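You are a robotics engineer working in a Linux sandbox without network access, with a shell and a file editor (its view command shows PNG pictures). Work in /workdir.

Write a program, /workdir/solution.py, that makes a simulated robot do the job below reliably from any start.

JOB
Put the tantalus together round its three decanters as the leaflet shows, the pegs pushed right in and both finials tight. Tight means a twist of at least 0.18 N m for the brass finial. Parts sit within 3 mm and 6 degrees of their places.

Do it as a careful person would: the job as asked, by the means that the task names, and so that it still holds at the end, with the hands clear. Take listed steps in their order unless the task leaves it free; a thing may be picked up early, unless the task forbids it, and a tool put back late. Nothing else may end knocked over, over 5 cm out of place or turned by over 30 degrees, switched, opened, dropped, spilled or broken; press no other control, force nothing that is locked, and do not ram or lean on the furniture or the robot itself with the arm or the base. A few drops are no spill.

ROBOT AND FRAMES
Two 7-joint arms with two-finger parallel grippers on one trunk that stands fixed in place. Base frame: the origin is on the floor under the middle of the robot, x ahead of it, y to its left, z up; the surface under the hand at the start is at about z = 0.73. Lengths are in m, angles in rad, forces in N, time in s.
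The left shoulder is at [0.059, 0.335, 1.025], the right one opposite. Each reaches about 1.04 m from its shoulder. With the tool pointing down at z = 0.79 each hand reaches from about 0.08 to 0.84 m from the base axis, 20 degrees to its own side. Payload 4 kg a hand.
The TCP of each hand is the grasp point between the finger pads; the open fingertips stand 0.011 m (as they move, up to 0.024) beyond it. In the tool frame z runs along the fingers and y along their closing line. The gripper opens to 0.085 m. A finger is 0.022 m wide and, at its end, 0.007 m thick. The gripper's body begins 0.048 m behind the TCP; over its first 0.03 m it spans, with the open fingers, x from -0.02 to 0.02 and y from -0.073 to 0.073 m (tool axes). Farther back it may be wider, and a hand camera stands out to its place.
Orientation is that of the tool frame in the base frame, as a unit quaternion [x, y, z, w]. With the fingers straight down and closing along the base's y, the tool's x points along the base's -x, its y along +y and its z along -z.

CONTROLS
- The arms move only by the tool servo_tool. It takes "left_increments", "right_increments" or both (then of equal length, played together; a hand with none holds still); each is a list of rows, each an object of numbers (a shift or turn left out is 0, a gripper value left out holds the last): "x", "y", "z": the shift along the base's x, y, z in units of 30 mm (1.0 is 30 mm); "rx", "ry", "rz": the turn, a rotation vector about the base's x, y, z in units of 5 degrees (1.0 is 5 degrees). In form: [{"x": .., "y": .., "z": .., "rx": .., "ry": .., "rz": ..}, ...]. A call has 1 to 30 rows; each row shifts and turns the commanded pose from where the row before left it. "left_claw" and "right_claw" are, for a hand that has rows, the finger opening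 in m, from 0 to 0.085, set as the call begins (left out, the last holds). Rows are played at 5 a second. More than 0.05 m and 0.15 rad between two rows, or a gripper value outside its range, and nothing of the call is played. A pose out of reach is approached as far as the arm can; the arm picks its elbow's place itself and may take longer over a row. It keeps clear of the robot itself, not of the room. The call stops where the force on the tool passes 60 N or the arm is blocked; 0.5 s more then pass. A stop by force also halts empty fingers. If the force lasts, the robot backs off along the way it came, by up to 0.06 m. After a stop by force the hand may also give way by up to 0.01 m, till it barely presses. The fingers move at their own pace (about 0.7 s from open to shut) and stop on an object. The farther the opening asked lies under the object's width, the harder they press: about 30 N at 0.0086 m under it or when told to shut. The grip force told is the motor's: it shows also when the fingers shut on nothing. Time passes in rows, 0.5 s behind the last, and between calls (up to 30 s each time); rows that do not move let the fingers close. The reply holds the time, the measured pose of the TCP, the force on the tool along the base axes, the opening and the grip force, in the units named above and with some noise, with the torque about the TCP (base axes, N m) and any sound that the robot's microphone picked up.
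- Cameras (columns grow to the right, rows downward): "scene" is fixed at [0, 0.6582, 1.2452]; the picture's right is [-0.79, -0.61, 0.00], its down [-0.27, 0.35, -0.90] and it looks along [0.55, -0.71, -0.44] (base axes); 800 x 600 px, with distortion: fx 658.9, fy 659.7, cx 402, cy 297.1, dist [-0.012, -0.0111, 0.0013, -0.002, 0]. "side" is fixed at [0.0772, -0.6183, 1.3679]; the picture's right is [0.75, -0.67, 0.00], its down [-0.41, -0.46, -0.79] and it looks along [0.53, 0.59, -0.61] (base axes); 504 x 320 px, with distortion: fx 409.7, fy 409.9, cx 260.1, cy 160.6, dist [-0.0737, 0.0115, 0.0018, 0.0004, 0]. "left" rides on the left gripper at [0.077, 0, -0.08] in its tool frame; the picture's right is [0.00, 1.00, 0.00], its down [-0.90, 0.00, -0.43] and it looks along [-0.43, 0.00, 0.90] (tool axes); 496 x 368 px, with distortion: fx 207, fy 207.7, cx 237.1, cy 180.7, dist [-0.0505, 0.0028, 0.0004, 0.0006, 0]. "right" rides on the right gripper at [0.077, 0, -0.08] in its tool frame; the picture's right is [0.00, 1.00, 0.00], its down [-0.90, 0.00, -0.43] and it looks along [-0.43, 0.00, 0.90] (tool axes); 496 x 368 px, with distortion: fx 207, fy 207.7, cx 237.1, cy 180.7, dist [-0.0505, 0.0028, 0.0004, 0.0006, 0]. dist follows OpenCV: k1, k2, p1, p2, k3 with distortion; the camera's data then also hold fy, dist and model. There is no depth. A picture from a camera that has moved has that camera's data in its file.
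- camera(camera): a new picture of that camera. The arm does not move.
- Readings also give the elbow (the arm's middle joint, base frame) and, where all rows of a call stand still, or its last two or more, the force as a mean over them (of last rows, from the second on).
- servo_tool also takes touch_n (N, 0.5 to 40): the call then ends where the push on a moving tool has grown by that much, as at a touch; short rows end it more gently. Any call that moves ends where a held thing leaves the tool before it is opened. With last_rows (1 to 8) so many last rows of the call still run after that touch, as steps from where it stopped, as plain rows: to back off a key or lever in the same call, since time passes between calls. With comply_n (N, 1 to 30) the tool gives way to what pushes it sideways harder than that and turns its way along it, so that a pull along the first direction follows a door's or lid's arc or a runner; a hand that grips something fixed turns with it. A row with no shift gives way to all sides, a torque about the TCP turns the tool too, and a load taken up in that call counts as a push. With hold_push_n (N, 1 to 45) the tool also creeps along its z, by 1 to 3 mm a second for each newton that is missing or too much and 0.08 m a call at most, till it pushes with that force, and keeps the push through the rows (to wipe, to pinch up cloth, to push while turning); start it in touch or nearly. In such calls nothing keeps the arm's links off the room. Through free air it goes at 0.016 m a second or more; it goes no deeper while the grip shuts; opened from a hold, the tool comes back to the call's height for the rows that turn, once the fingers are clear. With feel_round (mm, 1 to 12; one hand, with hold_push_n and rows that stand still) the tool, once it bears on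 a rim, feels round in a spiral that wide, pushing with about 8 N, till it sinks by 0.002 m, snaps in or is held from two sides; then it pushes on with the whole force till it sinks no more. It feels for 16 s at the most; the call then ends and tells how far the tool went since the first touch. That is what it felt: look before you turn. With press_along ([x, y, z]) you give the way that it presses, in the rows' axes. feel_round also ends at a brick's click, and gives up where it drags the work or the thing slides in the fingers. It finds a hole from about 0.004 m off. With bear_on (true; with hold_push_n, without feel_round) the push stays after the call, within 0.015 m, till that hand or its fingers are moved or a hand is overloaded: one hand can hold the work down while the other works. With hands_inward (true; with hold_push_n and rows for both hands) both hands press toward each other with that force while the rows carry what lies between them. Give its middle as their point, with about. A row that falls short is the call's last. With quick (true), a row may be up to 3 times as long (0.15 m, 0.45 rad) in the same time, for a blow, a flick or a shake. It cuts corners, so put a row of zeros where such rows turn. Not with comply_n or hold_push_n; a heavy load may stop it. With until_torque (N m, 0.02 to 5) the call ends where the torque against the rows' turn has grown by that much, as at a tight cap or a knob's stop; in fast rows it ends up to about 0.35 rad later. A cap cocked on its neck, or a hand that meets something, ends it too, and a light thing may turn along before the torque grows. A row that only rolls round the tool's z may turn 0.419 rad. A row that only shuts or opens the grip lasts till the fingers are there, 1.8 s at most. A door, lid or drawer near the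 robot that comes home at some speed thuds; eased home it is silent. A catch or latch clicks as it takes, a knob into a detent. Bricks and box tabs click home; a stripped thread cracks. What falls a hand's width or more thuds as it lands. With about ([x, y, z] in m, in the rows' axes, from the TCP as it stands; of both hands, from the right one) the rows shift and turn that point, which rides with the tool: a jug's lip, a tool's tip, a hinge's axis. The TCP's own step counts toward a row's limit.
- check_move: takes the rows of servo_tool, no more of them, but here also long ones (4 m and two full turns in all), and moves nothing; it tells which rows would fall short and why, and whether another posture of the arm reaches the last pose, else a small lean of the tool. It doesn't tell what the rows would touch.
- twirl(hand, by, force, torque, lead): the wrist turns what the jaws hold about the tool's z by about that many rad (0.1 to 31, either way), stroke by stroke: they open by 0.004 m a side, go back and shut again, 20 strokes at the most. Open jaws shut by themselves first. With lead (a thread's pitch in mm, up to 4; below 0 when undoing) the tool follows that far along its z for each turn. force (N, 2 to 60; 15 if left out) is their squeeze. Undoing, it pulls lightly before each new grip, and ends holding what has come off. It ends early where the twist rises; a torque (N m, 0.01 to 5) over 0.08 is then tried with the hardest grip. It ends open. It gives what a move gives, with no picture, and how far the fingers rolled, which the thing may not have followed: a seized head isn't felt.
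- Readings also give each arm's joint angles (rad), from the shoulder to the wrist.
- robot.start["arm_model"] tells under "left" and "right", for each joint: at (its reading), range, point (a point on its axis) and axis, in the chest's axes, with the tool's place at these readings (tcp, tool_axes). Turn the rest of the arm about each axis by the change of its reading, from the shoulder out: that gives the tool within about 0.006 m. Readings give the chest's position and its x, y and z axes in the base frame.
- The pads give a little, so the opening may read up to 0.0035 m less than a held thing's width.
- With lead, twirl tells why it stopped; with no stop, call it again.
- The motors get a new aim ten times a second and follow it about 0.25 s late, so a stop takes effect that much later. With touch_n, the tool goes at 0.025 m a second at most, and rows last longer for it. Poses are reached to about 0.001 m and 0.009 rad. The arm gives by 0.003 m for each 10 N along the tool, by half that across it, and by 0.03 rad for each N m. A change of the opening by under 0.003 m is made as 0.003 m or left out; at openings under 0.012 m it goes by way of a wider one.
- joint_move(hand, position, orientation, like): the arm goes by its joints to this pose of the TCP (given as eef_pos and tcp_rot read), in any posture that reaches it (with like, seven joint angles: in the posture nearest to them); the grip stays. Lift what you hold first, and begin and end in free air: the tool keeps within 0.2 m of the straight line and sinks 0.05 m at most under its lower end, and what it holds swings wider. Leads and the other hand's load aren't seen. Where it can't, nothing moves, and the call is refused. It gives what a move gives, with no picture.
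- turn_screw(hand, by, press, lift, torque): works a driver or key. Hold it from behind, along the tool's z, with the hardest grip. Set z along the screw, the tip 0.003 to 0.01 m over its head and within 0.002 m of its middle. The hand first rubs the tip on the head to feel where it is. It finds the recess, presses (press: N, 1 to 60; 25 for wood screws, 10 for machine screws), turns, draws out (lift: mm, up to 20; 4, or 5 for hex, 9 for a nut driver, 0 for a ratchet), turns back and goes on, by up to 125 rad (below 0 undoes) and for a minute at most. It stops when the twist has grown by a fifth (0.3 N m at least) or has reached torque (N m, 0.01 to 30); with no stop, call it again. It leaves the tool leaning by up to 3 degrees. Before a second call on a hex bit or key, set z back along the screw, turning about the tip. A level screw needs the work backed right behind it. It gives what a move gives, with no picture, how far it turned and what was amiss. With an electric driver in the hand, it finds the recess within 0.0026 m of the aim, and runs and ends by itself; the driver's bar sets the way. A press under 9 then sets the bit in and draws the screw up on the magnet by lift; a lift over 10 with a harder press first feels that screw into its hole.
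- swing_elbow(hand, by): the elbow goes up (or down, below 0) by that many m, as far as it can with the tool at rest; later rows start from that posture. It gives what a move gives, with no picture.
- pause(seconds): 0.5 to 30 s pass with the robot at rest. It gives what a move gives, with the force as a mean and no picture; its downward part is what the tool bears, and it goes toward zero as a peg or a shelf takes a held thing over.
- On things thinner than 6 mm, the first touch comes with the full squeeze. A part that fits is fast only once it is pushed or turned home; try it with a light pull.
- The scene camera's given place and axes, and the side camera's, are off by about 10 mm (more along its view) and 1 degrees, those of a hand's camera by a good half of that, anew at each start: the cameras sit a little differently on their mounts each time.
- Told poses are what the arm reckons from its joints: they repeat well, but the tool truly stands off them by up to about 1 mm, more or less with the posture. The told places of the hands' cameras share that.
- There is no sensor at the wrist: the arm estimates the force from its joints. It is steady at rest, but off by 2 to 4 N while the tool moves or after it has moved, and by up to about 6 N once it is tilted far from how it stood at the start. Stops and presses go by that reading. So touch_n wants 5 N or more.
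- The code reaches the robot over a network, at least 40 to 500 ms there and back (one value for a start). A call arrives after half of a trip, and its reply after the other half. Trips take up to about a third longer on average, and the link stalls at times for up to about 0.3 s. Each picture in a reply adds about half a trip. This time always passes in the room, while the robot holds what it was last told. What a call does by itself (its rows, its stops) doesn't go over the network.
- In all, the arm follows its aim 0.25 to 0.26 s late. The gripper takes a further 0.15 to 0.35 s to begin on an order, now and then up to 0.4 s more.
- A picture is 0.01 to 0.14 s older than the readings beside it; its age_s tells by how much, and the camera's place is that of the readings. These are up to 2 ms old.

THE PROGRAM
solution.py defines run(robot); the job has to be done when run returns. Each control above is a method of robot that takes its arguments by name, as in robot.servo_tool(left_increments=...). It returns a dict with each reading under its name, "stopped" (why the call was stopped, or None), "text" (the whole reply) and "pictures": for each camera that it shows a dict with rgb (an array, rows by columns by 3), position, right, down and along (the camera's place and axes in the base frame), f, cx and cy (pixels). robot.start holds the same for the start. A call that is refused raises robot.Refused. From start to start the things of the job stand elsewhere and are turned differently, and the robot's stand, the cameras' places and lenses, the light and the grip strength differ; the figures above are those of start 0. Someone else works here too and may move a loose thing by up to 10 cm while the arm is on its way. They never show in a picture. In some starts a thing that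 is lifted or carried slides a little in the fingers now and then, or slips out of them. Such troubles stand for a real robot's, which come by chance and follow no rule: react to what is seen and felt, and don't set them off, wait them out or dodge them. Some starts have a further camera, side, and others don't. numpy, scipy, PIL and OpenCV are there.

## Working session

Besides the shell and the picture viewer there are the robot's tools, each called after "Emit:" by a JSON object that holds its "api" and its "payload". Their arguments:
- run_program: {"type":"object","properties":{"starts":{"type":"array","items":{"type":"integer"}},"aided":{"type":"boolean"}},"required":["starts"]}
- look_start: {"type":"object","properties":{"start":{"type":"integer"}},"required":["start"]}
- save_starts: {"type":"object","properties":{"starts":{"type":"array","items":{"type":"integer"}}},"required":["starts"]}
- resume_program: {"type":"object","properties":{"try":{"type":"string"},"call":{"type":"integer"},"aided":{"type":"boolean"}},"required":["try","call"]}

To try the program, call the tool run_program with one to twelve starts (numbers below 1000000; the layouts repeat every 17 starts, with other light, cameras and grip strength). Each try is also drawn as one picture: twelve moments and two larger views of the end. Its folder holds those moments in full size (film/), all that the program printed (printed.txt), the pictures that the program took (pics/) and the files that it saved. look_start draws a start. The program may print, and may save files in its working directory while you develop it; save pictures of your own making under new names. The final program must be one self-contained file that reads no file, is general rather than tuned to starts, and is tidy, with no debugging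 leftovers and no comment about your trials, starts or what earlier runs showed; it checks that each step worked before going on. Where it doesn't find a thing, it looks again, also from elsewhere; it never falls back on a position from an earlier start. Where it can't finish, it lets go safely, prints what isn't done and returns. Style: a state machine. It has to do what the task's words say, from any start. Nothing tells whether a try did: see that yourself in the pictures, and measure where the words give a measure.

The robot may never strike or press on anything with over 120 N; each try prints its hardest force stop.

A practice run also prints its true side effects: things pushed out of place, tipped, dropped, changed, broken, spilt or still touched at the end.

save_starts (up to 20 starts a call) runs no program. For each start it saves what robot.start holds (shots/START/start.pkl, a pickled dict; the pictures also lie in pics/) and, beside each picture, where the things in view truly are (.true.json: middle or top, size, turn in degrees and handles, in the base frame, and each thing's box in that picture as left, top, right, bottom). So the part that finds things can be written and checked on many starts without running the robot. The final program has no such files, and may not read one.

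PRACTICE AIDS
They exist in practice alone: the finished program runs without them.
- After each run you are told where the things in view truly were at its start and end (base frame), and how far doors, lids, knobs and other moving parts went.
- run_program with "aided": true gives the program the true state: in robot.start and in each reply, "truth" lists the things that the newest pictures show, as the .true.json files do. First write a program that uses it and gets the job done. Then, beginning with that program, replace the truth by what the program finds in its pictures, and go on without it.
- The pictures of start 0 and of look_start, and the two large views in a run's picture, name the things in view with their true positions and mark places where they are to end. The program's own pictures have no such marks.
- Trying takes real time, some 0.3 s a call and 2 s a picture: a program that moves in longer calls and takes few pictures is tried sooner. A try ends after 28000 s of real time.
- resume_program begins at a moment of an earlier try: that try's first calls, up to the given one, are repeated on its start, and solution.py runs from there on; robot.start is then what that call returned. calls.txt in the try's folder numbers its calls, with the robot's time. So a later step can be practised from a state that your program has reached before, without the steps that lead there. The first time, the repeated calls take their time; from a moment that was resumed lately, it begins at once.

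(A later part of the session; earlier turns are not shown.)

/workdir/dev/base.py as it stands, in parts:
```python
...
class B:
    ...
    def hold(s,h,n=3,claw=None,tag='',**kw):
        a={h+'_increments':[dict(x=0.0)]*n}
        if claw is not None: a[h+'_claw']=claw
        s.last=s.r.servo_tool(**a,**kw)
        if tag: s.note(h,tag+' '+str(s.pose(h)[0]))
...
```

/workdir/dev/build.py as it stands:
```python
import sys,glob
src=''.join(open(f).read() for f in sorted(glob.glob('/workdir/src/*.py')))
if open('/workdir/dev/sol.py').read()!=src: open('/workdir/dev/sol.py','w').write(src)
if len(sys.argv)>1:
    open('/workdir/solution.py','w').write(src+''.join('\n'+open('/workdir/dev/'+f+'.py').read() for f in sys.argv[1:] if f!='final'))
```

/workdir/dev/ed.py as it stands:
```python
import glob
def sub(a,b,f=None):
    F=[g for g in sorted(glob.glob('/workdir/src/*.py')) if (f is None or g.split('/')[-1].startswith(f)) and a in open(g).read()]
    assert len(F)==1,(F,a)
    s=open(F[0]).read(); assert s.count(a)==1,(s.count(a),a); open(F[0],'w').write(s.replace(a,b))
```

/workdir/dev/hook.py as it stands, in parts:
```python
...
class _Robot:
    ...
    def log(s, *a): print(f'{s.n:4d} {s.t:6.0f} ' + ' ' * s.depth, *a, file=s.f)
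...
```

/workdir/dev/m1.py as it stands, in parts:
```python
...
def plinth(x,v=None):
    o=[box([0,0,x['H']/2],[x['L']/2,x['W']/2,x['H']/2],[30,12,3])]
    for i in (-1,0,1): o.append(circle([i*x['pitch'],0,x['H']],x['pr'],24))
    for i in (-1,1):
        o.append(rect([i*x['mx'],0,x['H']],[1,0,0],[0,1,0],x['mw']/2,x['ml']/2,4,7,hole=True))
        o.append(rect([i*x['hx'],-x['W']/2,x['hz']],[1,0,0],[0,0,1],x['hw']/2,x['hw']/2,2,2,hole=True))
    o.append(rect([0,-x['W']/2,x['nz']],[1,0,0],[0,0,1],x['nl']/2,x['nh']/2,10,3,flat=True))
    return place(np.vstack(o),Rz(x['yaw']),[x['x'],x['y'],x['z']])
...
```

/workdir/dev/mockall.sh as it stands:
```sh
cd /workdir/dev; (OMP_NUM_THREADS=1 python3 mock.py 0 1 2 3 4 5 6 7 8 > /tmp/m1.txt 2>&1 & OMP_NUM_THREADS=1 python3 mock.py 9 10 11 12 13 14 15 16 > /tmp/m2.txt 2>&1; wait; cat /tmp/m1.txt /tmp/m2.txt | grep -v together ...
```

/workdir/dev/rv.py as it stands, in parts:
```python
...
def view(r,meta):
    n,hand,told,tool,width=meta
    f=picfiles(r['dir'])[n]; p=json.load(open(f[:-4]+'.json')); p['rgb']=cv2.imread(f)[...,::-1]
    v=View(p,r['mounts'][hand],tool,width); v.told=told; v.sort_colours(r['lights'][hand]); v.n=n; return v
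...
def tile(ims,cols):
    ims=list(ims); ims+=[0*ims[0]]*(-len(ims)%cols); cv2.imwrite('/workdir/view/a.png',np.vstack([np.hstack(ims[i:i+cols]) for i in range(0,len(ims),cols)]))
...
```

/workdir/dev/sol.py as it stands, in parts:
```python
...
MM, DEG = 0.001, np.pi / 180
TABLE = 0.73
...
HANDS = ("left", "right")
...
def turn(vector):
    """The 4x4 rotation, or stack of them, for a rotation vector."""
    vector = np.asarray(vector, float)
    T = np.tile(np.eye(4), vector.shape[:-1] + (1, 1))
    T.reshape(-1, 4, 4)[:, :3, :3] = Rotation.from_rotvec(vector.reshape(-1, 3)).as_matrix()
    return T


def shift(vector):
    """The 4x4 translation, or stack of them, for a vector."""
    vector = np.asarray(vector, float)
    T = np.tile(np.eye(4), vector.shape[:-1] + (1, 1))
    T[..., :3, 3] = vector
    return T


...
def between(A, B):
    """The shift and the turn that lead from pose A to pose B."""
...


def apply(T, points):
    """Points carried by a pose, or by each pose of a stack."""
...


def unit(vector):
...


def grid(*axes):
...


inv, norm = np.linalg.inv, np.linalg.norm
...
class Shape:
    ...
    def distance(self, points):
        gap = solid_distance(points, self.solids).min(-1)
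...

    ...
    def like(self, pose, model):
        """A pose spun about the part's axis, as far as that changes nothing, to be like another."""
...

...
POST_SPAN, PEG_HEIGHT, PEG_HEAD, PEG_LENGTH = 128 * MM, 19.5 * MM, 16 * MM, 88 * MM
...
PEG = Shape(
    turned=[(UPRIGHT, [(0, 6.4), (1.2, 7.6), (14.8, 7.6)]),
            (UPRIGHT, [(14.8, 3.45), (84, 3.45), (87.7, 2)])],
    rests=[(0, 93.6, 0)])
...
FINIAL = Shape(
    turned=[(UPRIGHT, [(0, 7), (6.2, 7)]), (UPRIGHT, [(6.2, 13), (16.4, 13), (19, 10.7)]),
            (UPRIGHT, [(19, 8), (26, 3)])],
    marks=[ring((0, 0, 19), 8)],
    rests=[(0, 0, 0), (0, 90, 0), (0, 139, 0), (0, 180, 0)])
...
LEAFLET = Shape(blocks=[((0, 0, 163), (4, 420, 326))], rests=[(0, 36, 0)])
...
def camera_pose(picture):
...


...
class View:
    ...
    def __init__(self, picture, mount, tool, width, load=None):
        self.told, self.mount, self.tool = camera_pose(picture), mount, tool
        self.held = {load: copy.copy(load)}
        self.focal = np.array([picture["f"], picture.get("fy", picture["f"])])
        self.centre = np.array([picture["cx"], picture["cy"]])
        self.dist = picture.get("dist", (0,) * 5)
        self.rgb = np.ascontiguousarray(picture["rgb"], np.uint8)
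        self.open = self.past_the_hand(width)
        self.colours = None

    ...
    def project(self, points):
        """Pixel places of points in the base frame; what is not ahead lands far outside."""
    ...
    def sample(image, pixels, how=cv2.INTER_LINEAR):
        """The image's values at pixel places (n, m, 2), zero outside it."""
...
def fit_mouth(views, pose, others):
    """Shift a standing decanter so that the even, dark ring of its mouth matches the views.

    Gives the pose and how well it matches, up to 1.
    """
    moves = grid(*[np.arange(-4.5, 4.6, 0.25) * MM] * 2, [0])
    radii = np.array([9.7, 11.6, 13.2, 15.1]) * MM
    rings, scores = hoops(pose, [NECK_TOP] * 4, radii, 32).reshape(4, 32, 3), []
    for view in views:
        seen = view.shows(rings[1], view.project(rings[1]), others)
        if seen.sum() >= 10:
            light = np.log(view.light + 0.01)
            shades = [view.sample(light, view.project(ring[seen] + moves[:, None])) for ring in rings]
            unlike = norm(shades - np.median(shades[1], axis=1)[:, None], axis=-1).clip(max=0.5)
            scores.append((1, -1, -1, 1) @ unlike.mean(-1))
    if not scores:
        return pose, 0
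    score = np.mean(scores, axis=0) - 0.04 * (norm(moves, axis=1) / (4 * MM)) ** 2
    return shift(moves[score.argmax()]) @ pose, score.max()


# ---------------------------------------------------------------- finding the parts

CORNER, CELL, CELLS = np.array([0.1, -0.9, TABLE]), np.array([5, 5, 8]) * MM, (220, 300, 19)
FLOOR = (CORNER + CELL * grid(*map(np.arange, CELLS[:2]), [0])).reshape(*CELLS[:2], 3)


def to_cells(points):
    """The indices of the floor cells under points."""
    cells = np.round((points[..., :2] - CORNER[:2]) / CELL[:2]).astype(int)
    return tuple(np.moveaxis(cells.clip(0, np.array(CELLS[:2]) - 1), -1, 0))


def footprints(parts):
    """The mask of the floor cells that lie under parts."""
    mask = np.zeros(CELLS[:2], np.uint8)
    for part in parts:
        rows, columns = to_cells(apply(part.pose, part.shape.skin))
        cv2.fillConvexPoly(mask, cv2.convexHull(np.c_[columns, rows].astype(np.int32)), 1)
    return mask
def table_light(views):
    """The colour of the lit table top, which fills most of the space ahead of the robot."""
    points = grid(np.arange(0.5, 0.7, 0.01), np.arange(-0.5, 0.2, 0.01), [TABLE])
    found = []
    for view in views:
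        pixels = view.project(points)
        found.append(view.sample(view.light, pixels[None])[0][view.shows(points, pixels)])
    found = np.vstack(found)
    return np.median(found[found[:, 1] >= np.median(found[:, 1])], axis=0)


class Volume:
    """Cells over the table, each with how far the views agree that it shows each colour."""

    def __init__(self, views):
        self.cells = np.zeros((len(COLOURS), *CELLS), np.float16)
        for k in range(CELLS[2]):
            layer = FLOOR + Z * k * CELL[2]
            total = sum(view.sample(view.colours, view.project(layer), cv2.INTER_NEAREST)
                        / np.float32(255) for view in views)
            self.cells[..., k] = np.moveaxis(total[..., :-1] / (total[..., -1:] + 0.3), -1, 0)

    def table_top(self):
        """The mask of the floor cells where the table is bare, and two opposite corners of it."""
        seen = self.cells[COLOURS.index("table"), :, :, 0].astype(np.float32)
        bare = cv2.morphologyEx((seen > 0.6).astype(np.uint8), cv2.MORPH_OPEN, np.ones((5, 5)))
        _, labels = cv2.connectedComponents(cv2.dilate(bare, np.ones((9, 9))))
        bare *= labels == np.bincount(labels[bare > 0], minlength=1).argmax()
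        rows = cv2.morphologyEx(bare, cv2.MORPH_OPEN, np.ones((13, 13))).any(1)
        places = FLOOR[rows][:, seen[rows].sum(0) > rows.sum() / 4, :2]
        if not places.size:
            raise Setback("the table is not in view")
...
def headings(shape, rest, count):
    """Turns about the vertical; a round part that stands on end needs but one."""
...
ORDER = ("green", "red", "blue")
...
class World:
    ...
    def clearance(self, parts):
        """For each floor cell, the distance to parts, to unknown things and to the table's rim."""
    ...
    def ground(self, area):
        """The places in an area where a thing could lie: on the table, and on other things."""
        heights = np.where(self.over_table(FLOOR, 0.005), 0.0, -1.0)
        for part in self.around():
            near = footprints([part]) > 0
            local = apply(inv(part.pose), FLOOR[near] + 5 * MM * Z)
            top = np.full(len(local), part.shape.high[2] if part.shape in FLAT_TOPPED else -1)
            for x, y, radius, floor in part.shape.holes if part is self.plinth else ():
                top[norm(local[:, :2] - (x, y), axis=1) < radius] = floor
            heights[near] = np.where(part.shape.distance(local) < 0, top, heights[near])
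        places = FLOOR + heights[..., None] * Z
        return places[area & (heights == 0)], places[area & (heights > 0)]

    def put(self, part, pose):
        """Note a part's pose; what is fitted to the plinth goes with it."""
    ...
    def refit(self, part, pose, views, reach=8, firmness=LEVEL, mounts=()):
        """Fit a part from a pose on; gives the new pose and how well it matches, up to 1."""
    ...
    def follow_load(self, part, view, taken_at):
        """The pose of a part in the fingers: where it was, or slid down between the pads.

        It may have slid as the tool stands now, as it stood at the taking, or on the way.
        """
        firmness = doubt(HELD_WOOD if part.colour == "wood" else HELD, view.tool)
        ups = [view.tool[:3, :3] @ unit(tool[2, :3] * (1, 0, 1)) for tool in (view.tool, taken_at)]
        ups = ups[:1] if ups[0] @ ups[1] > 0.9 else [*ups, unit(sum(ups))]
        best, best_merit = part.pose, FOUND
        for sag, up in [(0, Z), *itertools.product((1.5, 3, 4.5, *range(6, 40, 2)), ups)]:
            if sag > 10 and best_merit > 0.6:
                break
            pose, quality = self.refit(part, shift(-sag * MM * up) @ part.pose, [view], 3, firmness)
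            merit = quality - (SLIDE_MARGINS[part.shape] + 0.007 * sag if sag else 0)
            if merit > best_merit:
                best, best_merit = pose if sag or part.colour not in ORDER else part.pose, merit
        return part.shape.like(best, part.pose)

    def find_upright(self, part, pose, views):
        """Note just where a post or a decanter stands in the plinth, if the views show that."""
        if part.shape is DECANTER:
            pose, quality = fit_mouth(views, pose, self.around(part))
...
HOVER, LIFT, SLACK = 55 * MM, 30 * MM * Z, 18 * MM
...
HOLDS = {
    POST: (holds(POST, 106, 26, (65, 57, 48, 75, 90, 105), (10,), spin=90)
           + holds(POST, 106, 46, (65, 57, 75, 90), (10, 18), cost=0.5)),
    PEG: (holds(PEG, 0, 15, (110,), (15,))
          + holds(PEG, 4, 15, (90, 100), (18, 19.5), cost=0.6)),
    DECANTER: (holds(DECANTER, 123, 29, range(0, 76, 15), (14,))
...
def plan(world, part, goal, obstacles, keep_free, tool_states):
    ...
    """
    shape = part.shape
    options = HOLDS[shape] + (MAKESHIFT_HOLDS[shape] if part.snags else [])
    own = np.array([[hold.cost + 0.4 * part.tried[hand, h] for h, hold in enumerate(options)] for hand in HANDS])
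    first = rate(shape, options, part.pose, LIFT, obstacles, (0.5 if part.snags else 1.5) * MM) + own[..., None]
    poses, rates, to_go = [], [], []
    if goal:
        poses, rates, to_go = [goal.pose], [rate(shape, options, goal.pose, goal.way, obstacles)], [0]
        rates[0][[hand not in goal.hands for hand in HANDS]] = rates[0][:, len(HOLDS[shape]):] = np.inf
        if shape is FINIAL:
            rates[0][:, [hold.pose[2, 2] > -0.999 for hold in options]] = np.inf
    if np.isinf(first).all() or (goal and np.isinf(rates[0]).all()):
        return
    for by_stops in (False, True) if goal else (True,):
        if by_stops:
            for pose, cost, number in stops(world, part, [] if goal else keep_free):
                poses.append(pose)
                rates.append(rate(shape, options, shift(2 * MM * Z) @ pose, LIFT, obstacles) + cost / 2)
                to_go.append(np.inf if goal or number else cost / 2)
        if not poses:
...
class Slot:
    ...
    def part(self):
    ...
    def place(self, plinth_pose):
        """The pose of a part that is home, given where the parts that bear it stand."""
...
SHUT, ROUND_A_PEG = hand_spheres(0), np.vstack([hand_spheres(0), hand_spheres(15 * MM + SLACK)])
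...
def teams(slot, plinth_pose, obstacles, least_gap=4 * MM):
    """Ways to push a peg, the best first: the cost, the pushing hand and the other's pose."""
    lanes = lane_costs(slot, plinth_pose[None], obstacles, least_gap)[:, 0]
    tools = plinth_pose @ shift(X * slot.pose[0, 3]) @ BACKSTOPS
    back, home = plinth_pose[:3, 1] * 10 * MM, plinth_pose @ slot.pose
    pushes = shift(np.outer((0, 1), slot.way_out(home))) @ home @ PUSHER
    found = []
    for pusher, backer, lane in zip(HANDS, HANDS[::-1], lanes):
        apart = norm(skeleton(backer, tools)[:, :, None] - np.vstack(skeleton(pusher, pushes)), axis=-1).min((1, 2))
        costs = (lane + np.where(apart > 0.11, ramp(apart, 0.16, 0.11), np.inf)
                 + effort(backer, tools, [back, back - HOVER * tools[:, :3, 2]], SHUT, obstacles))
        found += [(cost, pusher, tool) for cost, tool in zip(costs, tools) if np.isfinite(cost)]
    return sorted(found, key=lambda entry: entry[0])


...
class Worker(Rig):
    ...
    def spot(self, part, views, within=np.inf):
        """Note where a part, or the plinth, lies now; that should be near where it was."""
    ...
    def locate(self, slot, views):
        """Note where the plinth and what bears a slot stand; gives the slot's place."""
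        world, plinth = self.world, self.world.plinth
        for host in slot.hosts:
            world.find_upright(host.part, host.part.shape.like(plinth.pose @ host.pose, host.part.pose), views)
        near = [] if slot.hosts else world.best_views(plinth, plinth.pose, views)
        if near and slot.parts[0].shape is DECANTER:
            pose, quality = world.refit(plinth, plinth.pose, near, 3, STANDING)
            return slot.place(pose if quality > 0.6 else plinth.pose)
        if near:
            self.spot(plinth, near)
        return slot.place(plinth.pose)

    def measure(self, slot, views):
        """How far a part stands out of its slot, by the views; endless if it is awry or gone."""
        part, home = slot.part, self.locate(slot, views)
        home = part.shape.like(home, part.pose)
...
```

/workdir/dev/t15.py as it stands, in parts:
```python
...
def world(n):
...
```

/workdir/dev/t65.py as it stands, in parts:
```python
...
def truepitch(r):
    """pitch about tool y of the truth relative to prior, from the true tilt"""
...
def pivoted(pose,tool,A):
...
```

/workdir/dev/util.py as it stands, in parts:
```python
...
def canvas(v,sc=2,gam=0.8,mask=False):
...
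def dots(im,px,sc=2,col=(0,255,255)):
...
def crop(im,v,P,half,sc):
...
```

```bash
cd /workdir/dev && cat t71.py; echo ------; cat t70.py | head -60; cat rv.py | head -50
```

```text
import glob,re,numpy as np
for f in sorted(glob.glob('../runs/02[2-4]_*/log.txt')):
    L=open(f).read().split('\n'); out=[]
    for i,l in enumerate(L):
        if 'push 20.0 lim 14' in l:
            g=0; s=[]
            for m in L[i+1:]:
                if '->' in m: end=m.split('gone')[1]; break
                v=[np.array(x.split(),float) for x in re.findall(r'\[(.*?)\]',m)]
                if len(v)<4: continue
                g+=v[0][0]-v[2][0]; s.append(f'{g:.0f}:{-v[1][0]:.0f}')
            if float(end.split()[0])>14: out.append(' '.join(s[:5])+' >'+end)
    if out: print(f[8:19],' | '.join(out))
------
from t65 import *
# forced plinth fit in the peg views: error at the hole
for r in D:
    w,p,V=restore(r); pl=w.plinth
    T=[t for t in r['truth'] if 'plinth' in t['name']]
    tip=apply(inv(pl.pose)@r['prior'],Z*PEG_LENGTH)[0]
    if not T or abs(tip[1]+0.056)>0.02 or abs(abs(tip[0])-0.128)>0.02: continue
    if w.best_views(pl,pl.pose,V): continue
    pose,q=w.follow_up(pl,V); tr=truepart(T[0]).pose; h=np.array([np.sign(tip[0])*0.128,-0.0475,0.0195])
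    print(r['run'],r['n'],round(q,2),((apply(inv(tr)@pl.pose,h)[0]-h)/MM)[:2].round(1),((apply(inv(tr)@pose,h)[0]-h)/MM)[:2].round(1),(between(tr,pose)[5]/DEG).round(1))
from util import *
def records(run):
    d=glob.glob(f'/workdir/runs/{run}')[0]; R=[]
    with open(d+'/fits.pkl','rb') as f:
        while True:
            try: r=pickle.load(f); r['dir']=d; R.append(r)
            except EOFError: return R
            if len(r['world'])==17: r['world'].insert(4,(None,False)); r['part']+=r['part']>=4
@functools.cache
def picfiles(d):
    calls=[int(l.split()[0]) for l in open(d+'/calls.txt') if l.split()[-1]=='camera']
    F=sorted((f for f in glob.glob(d+'/pics/*.png') if not os.path.basename(f).startswith('000')),key=lambda f:int(os.path.basename(f).split('_')[0]))
    return dict(zip(calls,F))
def view(r,meta):
    n,hand,told,tool,width=meta
    f=picfiles(r['dir'])[n]; p=json.load(open(f[:-4]+'.json')); p['rgb']=cv2.imread(f)[...,::-1]
    v=View(p,r['mounts'][hand],tool,width); v.told=told; v.sort_colours(r['lights'][hand]); v.n=n; return v
def restore(r):
    w=World()
    for p,(pose,sure) in zip(w.parts,r['world']): p.pose,p.sure=pose,sure
    return w,w.parts[r['part']],[view(r,m) for m in r['views']]
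def shot(r,sc=3,half=70,names=None,full=False,k=-1,gam=0.6):
    w,p,V=restore(r); p.pose=r['pose']; v=V[k]; im=canvas(v,sc,gam)
    for q in [p]+[q for q in w.around(p) if names and any(n in q.name for n in names)]:
        t=Trace(v,q.shape,q.pose,w.around(q),3)
        if len(t.local):
            o,wt=t.match(1.0); ok=(wt>0.2)&(abs(o)<0.9); dots(im,t.pixels[ok],sc,(0,255,0)); dots(im,t.pixels[~ok],sc,(255,0,255))
    im=im if full else crop(im,v,p.centre,half,sc).copy()
    cv2.putText(im,f"{r['n']} {p.name} {r['quality'] or 0:.2f}",(4,14),0,0.5,(255,255,255)); return im
def find(R,n,name=''):
    W=World(); return [r for r in R if r['n']==n and name in W.parts[r['part']].name][0]
def tile(ims,cols):
    ims=list(ims); ims+=[0*ims[0]]*(-len(ims)%cols); cv2.imwrite('/workdir/view/a.png',np.vstack([np.hstack(ims[i:i+cols]) for i in range(0,len(ims),cols)]))
def survey_views(R,r,a,b):
    cit={}
    for q in R:
        for (n,hand,told,tool,width) in q['views']: cit[hand]=inv(tool)@told
    V=[]
    for n,f in picfiles(r['dir']).items():
        if a<=n<=b:
            hand='left' if 'left' in f else 'right'; told=camera_pose(json.load(open(f[:-4]+'.json')))
            V.append(view(r,(n,hand,told,told@inv(cit.get(hand,list(cit.values())[0])),0.085)))
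    return V
if __name__=='__main__':
    R=records(sys.argv[1]); half=int(sys.argv[2]); ims=[]
    for a in sys.argv[3:]:
        n,name,*more=a.split(':'); ims.append(shot(find(R,int(n),name),sc=2 if half==0 else max(1,round(200/half)),half=half,names=more,full=half==0))
    tile(ims,min(len(ims),2 if half==0 else 4))
```

```bash
cd /workdir/dev && cat > e7.py <<'EOF'
from ed import sub
sub("""            heights[near] = np.where(part.shape.distance(local) < 0, top, heights[near])
""","""            covered = (part.shape.distance(local) < 0) | (part.shape is LEAFLET)
            heights[near] = np.where(covered, top, heights[near])
""")
sub("""    return shift(moves[score.argmax()]) @ pose, score.max()
""","""    return shift(moves[score.argmax()]) @ pose, score.max()


def fit_tip(view, pose):
    \"\"\"Swing a peg that is held by its head so that it ends where its bright shaft does in a view.

    Gives the pose and how well it matches, up to 1.
    \"\"\"
    head, across = apply(pose, Z * PEG_HEAD / 2)[0], view.tool[:3, 1]
    pitches, sides = np.arange(20, -16, -0.25) * DEG, np.arange(-9.5, 9.6, 0.5)
    axes = (turn(np.outer(pitches, across)) @ pose)[:, None, :3, 2]
    shafts = (PEG_LENGTH - PEG_HEAD / 2) * axes + np.outer(sides * MM, across)
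    light = view.sample(view.light, view.project(head + shafts)) + 0.0015
    middle, beside = np.log(cv2.blur(light, (9, 1)))[:, 11:-11], np.log(cv2.blur(light, (3, 1)))
    red, green, blue = np.moveaxis([middle - beside[:, 1:-21], middle - beside[:, 21:-1]], -1, 0)
    stripe = np.tanh(4 * np.maximum(green - 0.2 * red - 0.6 * blue, -0.3 * blue - 0.35).min(0).clip(0))
    ends = cv2.filter2D(stripe, -1, np.repeat((0.05, -0.05), 20)[:, None])[20:-20] - 0.01 * sides[11:-11] ** 2
    row, column = np.unravel_index(ends.argmax(), ends.shape)
    swing = np.cross(pose[:3, 2], unit(shafts[row + 13, column + 11]))
    return shift(head) @ turn(swing) @ shift(-head) @ pose, ends.max()
""")
sub("""                best, best_merit = pose if sag or part.colour not in ORDER else part.pose, merit
        return part.shape.like(best, part.pose)
""","""                best, best_merit = pose if sag or part.colour not in ORDER else part.pose, merit
        if part.shape is PEG and view.tool[:3, 0] @ best[:3, 2] < 0 and view.width > 12 * MM:
            pose, quality = fit_tip(view, best)
            best = pose if quality > 0.6 else best
        return part.shape.like(best, part.pose)
""")
sub("""        self.told, self.mount, self.tool = camera_pose(picture), mount, tool
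""","""        self.told, self.mount, self.tool, self.width = camera_pose(picture), mount, tool, width
""")
sub("""        if near:
            self.spot(plinth, near)
        return slot.place(plinth.pose)
""","""        if near:
            self.spot(plinth, near)
        elif slot.parts[0].shape is PEG:
            pose, quality = world.refit(plinth, world.refit(plinth, plinth.pose, views)[0], views, 3)
            world.put(plinth, pose if quality > 0.7 else plinth.pose)
        return slot.place(plinth.pose)
""")
sub("""[back, back - HOVER * tools[:, :3, 2]], SHUT, obstacles))""","""[back, back - HOVER * tools[:, :3, 2]], SHUT, obstacles, least_gap))""")
EOF
python3 e7.py && python3 build.py && cat > t72.py <<'EOF'
from t65 import *
E=[]
for r in D:
    v=view(r,r['views'][0]); 
    if v.tool[:3,0]@r['prior'][:3,2]>=0: continue
    a=truepitch(r)
    pose,q=fit_tip(v,r['prior'])
    b=between(r['prior'],pose)[3:]@v.tool[:3,1]/DEG
    E.append((a,b,q,between(r['prior'],pose)[5]/DEG))
E=np.array(E); ok=E[:,2]>0.6; print(len(E),ok.sum(),np.percentile(abs(E[ok,1]-E[ok,0]),[50,90,99,100]),np.median(E[ok,1]-E[ok,0]),np.percentile(abs(E[ok,3]),[50,90,99,100]))
EOF
python3 t72.py; cat t61.py
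```

```text
208 208 [0.4  1.04 2.75 9.11] 0.20010560997488225 [0.36 1.03 2.63 3.16]
from st import *
m=state(sys.argv[1],int(sys.argv[2])); w=m.world
fp=sol.find_path
def f(hand,a,b,*k):
    r=fp(hand,a,b,*k)
    if r is None: print('   no path',hand,(a/MD).round(),(b/MD).round(),leeway(hand,a).round(2),leeway(hand,b).round(2))
    return r
sol.find_path=f; sol.MOST_SETBACKS=int(sys.argv[3])
m.run(); print(m.legs)
```

```bash
cd /workdir/dev && cat > t73.py <<'EOF'
from t65 import *
E=[]
for r in D:
    v=view(r,r['views'][0]); 
    if v.tool[:3,0]@r['prior'][:3,2]>=0: continue
    pose,q=fit_tip(v,r['prior']); ac=v.tool[:3,1]
    e0=(apply(r['prior'],PEG.middle)[0]-r['t']['centre'])@ac/MM; e1=(apply(pose,PEG.middle)[0]-r['t']['centre'])@ac/MM
    b=between(r['prior'],pose)[3:]@v.tool[:3,1]/DEG
    E.append((e0,e1))
    if abs(e1-e0)>0.9 or abs(b-truepitch(r))>2: print(r['run'],r['n'],round(e0,1),round(e1,1),round(truepitch(r),1),round(b,1),round(q,2), r['t'].get('yaw'), round(np.arctan2(pose[1,2],pose[0,2])/DEG,1), round(np.arctan2(r['prior'][1,2],r['prior'][0,2])/DEG,1))
E=np.array(E); print(np.percentile(abs(E),[50,90,99],axis=0))
EOF
python3 t73.py
```

```text
022_start20 1126 -0.0 -0.5 0.6 -1.5 0.88 -178.0 89.3 90.0
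023_start27 575 0.1 0.3 1.7 4.5 0.92 96.0 5.3 5.0
024_start26 1049 -0.0 0.2 13.1 4.0 0.86 -177.0 0.3 0.0
024_start26 1051 1.0 1.0 13.0 4.0 0.86 -177.0 -0.1 -0.1
[[0.44 0.42]
 [0.93 0.87]
 [1.29 1.13]]
```

```bash
cd /workdir/dev && cat > t74.py <<'EOF'
from t65 import *
ims=[]
for r in D:
    if r['run']=='024_start26' and 1000<r['n']<1100:
        v=view(r,r['views'][0]); pose,q=fit_tip(v,r['prior']); im=canvas(v,4,0.6)
        tp=pivoted(r['prior'],v.tool,np.array([truepitch(r)*DEG]))[0]
        dots(im,v.project(apply(pose,Z*PEG_LENGTH)),4,(0,255,0)); dots(im,v.project(apply(tp,Z*PEG_LENGTH)),4,(255,0,255))
        im=crop(im,v,apply(pose,Z*0.06)[0],50,4).copy(); cv2.putText(im,f"{r['n']} {truepitch(r):.1f} {between(r['prior'],pose)[3:]@v.tool[:3,1]/DEG:.1f}",(4,14),0,0.5,(255,255,255)); ims.append(im)
tile(ims[:8],4)
EOF
python3 t74.py
```

```text
(no output)
```

View /workdir/view/a.png

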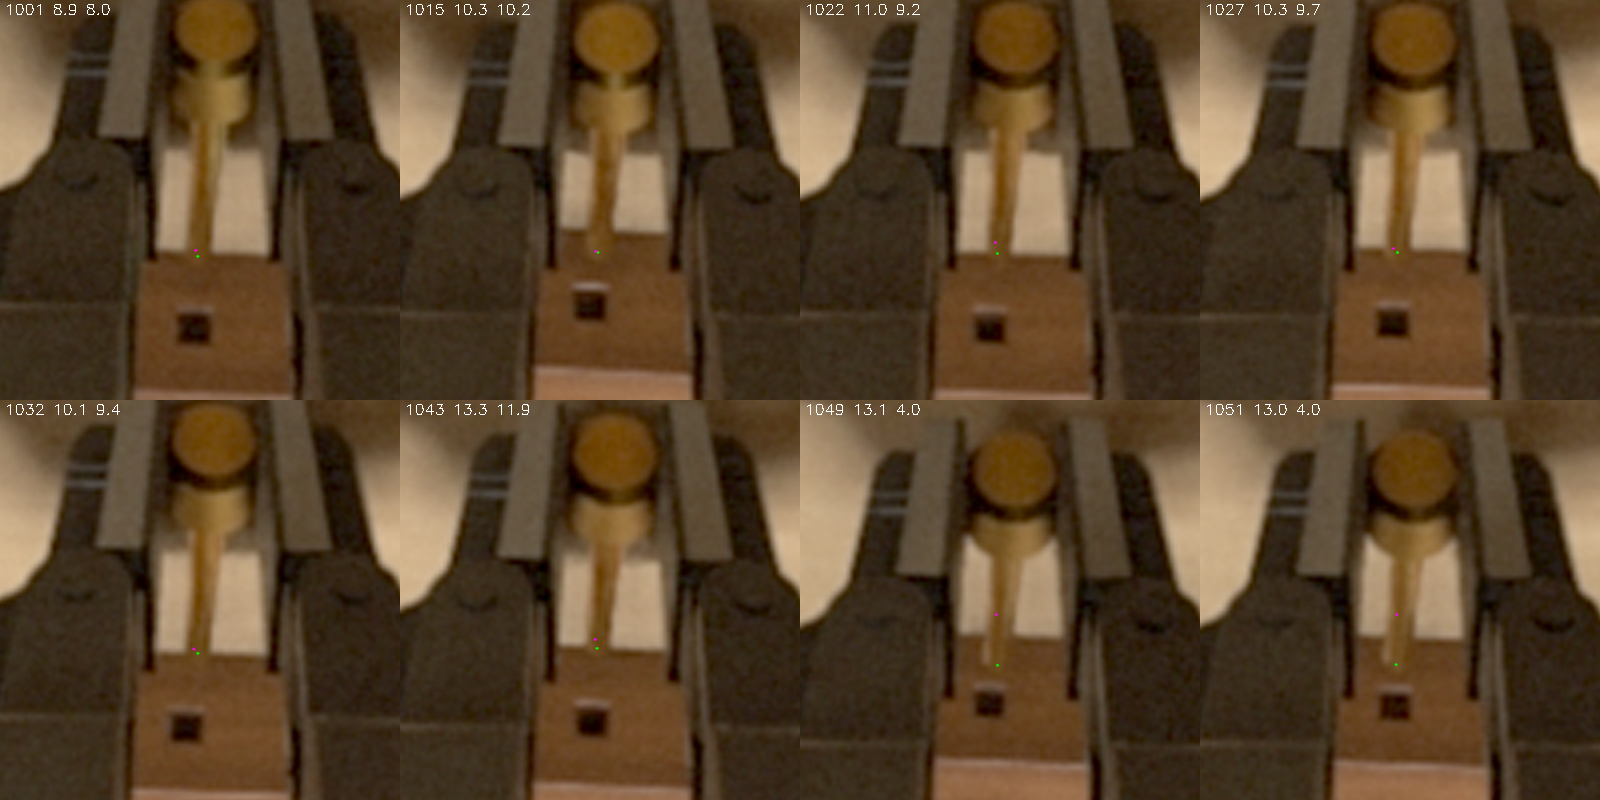

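```bash
cd /workdir/dev && cat > e8.py <<'EOF'
from ed import sub
sub("""    found = []
    for number, rest in enumerate(part.shape.rests[:2] if len(spots) else ()):
        for heading in headings(part.shape, rest, 8 if number else 12):
            skin = apply(heading @ rest, part.shape.skin[::2])
            room = clearance[to_cells(spots[:, None] + skin)].min(1)
            for handy in grid((0.4, 0.55)[:1 + (part.shape.round and not number)], (0.3, 0, -0.3), [TABLE]):
                costs = norm(spots - handy, axis=1) + 3 * (1 - room.clip(max=0.06) / 0.06) ** 2
                k = costs.argmin()
                if room[k] > 15 * MM:
                    found.append((shift(spots[k]) @ heading @ rest, costs[k] + 0.5 * number, number))
    return found
""","""    found = []
    for number, rest in enumerate(part.shape.rests[:2] if len(spots) else ()):
        handy = grid((0.4, 0.55)[:1 + (part.shape.round and not number)], (0.3, 0, -0.3), [TABLE])
        far = norm(spots - handy[:, None], axis=-1)
        for heading in headings(part.shape, rest, 8 if number else 12):
            skin = apply(heading @ rest, part.shape.skin[::2])
            room = clearance[to_cells(spots[:, None] + skin)].min(1)
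            tight = np.where(room > 15 * MM, 3 * (1 - room.clip(max=0.06) / 0.06) ** 2, np.inf)
            costs = far.min(0) + tight + 0.5 * number
            chosen = np.unique([(far * pull + tight).argmin(1) for pull in (1, 4 if part.snags else 1)])
            found += [(shift(spots[k]) @ heading @ rest, costs[k], number) for k in chosen if costs[k] < np.inf]
    return found


def fitting_costs(shape, options, pose):
    \"\"\"What it adds, by hold and spin, to fit a part in at a pose rather than just leave it there.

    A finial is twirled from straight above, and a peg is fed with the camera over its head.
    \"\"\"
    costs = np.zeros((len(options), len(shape.spins)))
    costs[len(HOLDS[shape]):] = np.inf
    if shape is FINIAL:
        costs[[hold.pose[2, 2] > -0.999 for hold in options]] = np.inf
    if shape is PEG:
        costs[[hold.pose[2, 0] > 0 for hold in options]] = np.inf
        costs += 2 * abs((pose @ shape.spins)[:, 2, 1])
    return costs
""")
sub("""        rates[0][[hand not in goal.hands for hand in HANDS]] = rates[0][:, len(HOLDS[shape]):] = np.inf
        if shape is FINIAL:
            rates[0][:, [hold.pose[2, 2] > -0.999 for hold in options]] = np.inf
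""","""        rates[0] += fitting_costs(shape, options, goal.pose)
        rates[0][[hand not in goal.hands for hand in HANDS]] = np.inf
""")
EOF
python3 e8.py && python3 build.py && (timeout 250 python3 st.py 024_start19 776 3 2>&1 | cut -c1-200 | tail -30; timeout 250 python3 t61.py 024_start19 837 3 2>&1 | cut -c1-200 | tail -30)
```

```text
  take peg right [ 625. -558.  756.    0.    6.   90.] -> [703.  30. 756.   0.   6. 180.] stop 4 1
pegs: the hands don't get at the peg
pegs: the hands don't get at the peg
  take peg right [703.  30. 758.   0.   6. 180.] -> [490.  42. 758.   0.   6.  90.] stop 52 30
  take peg left [490.  42. 756.   0.  -6. 270.] -> [ 485. -267.  767.   -0.  -10.   -7.]  88 31
  take red decanter right [ 445. -435.  867.    0.   -0.  180.] -> [ 581. -150.  887.    0.    0.  173.]  198 31
  take blue decanter left [660. 133. 865.   0.  30.  90.] -> [ 571. -214.  885.   -0.   30.   98.]  229 32
  take green decanter left [811. 114. 863.   0. -45.  30.] -> [581. -82. 883.   0. -45.  23.]  262 41
  take red stopper right [394. -78. 778.   0.   0. 285.] -> [ 581. -150.  915.    0.    0.  278.]  296 42
  take blue stopper right [595.  50. 778.   0.  -0. 315.] -> [ 572. -221.  915.    0.    0.  293.]  342 42
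  take green stopper right [ 656. -435.  778.    0.    0.  300.] -> [590. -78. 915.   0.   0. 293.]  389 43
  take bar right [ 474. -704.  790.    0.    0.  240.] -> [ 582. -150.  983.    0.    0.  263.]  436 44
  take finial right [535. 120. 757.  -0.  -0. 270.] -> [598. -23. 964.   0.   0. 263.]  478 44
  take finial right [ 365. -394.  756.    0.  -15.  165.] -> [ 539. -376.  756.   -0.  -15.  165.] stop 592 45
  take finial right [ 535. -375.  757.    0.    0.   90.] -> [ 565. -277.  964.    0.    0.   83.]  616 45
The tantalus is together.
['pegR*', 'pegR*', 'pegL', 'decR', 'decL', 'decL', 'stoR', 'stoR', 'stoR', 'barR', 'finR', 'finR*', 'finR']
pegs: the hands don't get at the peg
   no path right [710.  -5. 786.  -0.   6. 210.] [490. -57. 786.   0.   6. 270.] 0.49 0.92
  take peg right [710.  -5. 756.  -0.   6. 210.] -> [490.  42. 756.   0.   6.  90.] stop 12 6
  take peg left [490.  42. 756.  -0.  -6. 270.] -> [ 485. -267.  767.   -0.  -10.   -7.]  47 7
  take red decanter right [ 445. -433.  867.    0.   -0.  180.] -> [ 581. -150.  887.    0.    0.  173.]  157 7
  take blue decanter left [658. 137. 865.   0.  30.  90.] -> [ 571. -214.  885.   -0.   30.   98.]  188 8
   no path left [814. 119. 895.   0.  30. 195.] [585. -83. 911.   0.  30. 218.] 0.96 0.97
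   no path left [814. 119. 895.  -0. -30.  15.] [585. -83. 911.  -0. -30.  38.] 0.96 0.97
   no path left [809. 118. 890.   0.  60. 195.] [578. -80. 906.   0.  60. 188.] 0.93 1.0
   no path left [809. 118. 890.   0. -60.  15.] [578. -80. 906.   0. -60.   8.] 0.93 1.0
  take green decanter left [812. 116. 863.  -0. -45.  30.] -> [581. -82. 883.   0. -45.  23.]  216 15
  take red stopper right [394. -78. 778.   0.   0. 285.] -> [ 581. -150.  915.    0.    0.  278.]  250 16
  take blue stopper right [595.  50. 778.   0.  -0. 315.] -> [ 572. -221.  915.    0.    0.  293.]  296 17
  take green stopper right [ 656. -435.  778.    0.    0.  300.] -> [590. -78. 915.   0.   0. 293.]  344 18
  take bar right [ 475. -705.  790.    0.    0.  240.] -> [ 582. -150.  983.    0.    0.  263.]  391 18
  take finial right [535. 120. 757.  -0.  -0. 270.] -> [598. -23. 964.   0.   0. 263.]  432 19
  take finial right [ 365. -401.  761.    0.    0.  270.] -> [ 565. -277.  968.    0.    0.  263.]  546 19
The tantalus is together.
['pegR*', 'pegL', 'decR', 'decL', 'decL', 'stoR', 'stoR', 'stoR', 'barR', 'finR', 'finR']
```

```bash
cd /workdir/dev && python3 - <<'EOF'
from ed import sub
sub("for pull in (1, 4 if part.snags else 1)])","for pull in (1, 4)])")
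EOF
python3 build.py && (timeout 250 python3 st.py 024_start19 776 3 2>&1 | cut -c1-200 | head -6); time bash mockall.sh
```

```text
  take peg right [ 625. -561.  756.   -0.    4.  270.] -> [490.  39. 756.   0.   4. 270.] stop 4 1
  take peg left [490.  42. 756.  -0.  -6. 270.] -> [ 485. -267.  767.   -0.  -10.   -7.]  37 2
  take red decanter right [ 445. -435.  867.    0.   -0.  180.] -> [ 581. -150.  887.    0.    0.  173.]  148 2
  take blue decanter left [660. 133. 865.   0.  30.  90.] -> [ 571. -214.  885.   -0.   30.   98.]  178 3
  take green decanter left [811. 114. 863.   0. -45.  30.] -> [581. -82. 883.   0. -45.  23.]  212 12
  take red stopper right [394. -78. 778.   0.   0. 285.] -> [ 581. -150.  915.    0.    0.  278.]  246 13
== 0: sim 953 s, calls 225, cpu 43, leeway 0.14 barR* posR posR* posR stoR* stoR* pegR finR* pegL decL decL decL stoL stoR stoR barR finL finR {}
== 1: sim 942 s, calls 218, cpu 29, leeway 0.07 barR* posR posR stoR* pegL stoR* pegL decL decL decR stoR stoR stoR barR finL* finL finR {}
== 2: sim 997 s, calls 236, cpu 24, leeway -0.07 barR* posR posR* posL decR* pegL stoR* finR* pegL decL decR decR stoR stoR stoR barR finR finR* finR {}
== 3: sim 996 s, calls 233, cpu 19, leeway 0.15 barR* posR posR* posL decR* decL* pegR pegL decR decL decL stoR stoL stoL barR finR finL* finR {}
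== 4: sim 973 s, calls 227, cpu 17, leeway -0.01 barR* posR posR* posR pegL finR* pegL decL decL decL stoL stoR stoL barR finR* finL finR {}
== 5: sim 964 s, calls 227, cpu 15, leeway 0.03 barR* posR* posR* posR posR stoR* stoR* pegL pegL decL decL decL stoR stoR stoR barR finL finR {}
== 6: sim 938 s, calls 217, cpu 17, leeway 0.08 barR* posR posR* posR stoR* pegL pegL decL decL decR stoR stoR stoR barR finR* finL finR {}
== 7: sim 879 s, calls 201, cpu 16, leeway -0.36 barR* posR posR* posR pegL pegL decL decL decL stoR stoR stoR barR finL finR {}
== 8: sim 988 s, calls 235, cpu 17, leeway 0.17 barR* posR posR* posR stoR* stoL* pegL finR* pegL decR decL decL stoR stoR stoR barR finR* finL finR {}
== 9: sim 991 s, calls 231, cpu 23, leeway -0.09 barR* posR posR* posL stoL* stoR* decL* pegR pegL decR decL decL stoL stoR stoL barR finL finR {}
== 10: sim 943 s, calls 220, cpu 14, leeway -0.26 barR* posR posR* posR stoR* pegR stoR* pegL decL decL decL stoR stoL stoR barR finL finR {}
== 11: sim 952 s, calls 219, cpu 20, leeway -0.01 barR* posR posR* posR pegL finR* stoR* pegL decL decL decL stoL stoR stoL barR finR finR {}
== 12: sim 996 s, calls 237, cpu 16, leeway 0.01 barR* posR posR* posL decR* stoL* pegL finR* pegL decR decL decL stoL stoL stoL barR finR* finR finR {}
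== 13: sim 964 s, calls 227, cpu 23, leeway 0.06 barR* posR posR* posR stoR* pegR finR* pegL decL decL decL stoR stoL stoL barR finR* finL finR {}
== 14: sim 997 s, calls 234, cpu 20, leeway -0.32 barR* posR posR* posL decR* stoR* decL* pegR pegL decL decL decR stoL stoL stoR barR finL finR {}
== 15: sim 972 s, calls 229, cpu 19, leeway -0.29 barR* posR posR* posL decR* pegL finR* finR* pegL decR decL decR stoR stoR stoR barR finR finR {}
== 16: sim 925 s, calls 214, cpu 23, leeway 0.08 barR* posR posR* posR stoR* pegL pegL decL decL decR stoR stoL stoL barR finL finR {}
real	3m17.590s
user	5m43.821s
sys	0m7.239s
```

```bash
cd /workdir && python3 dev/build.py hook && cp -r src backup/src_025
```

```text
(no output)
```

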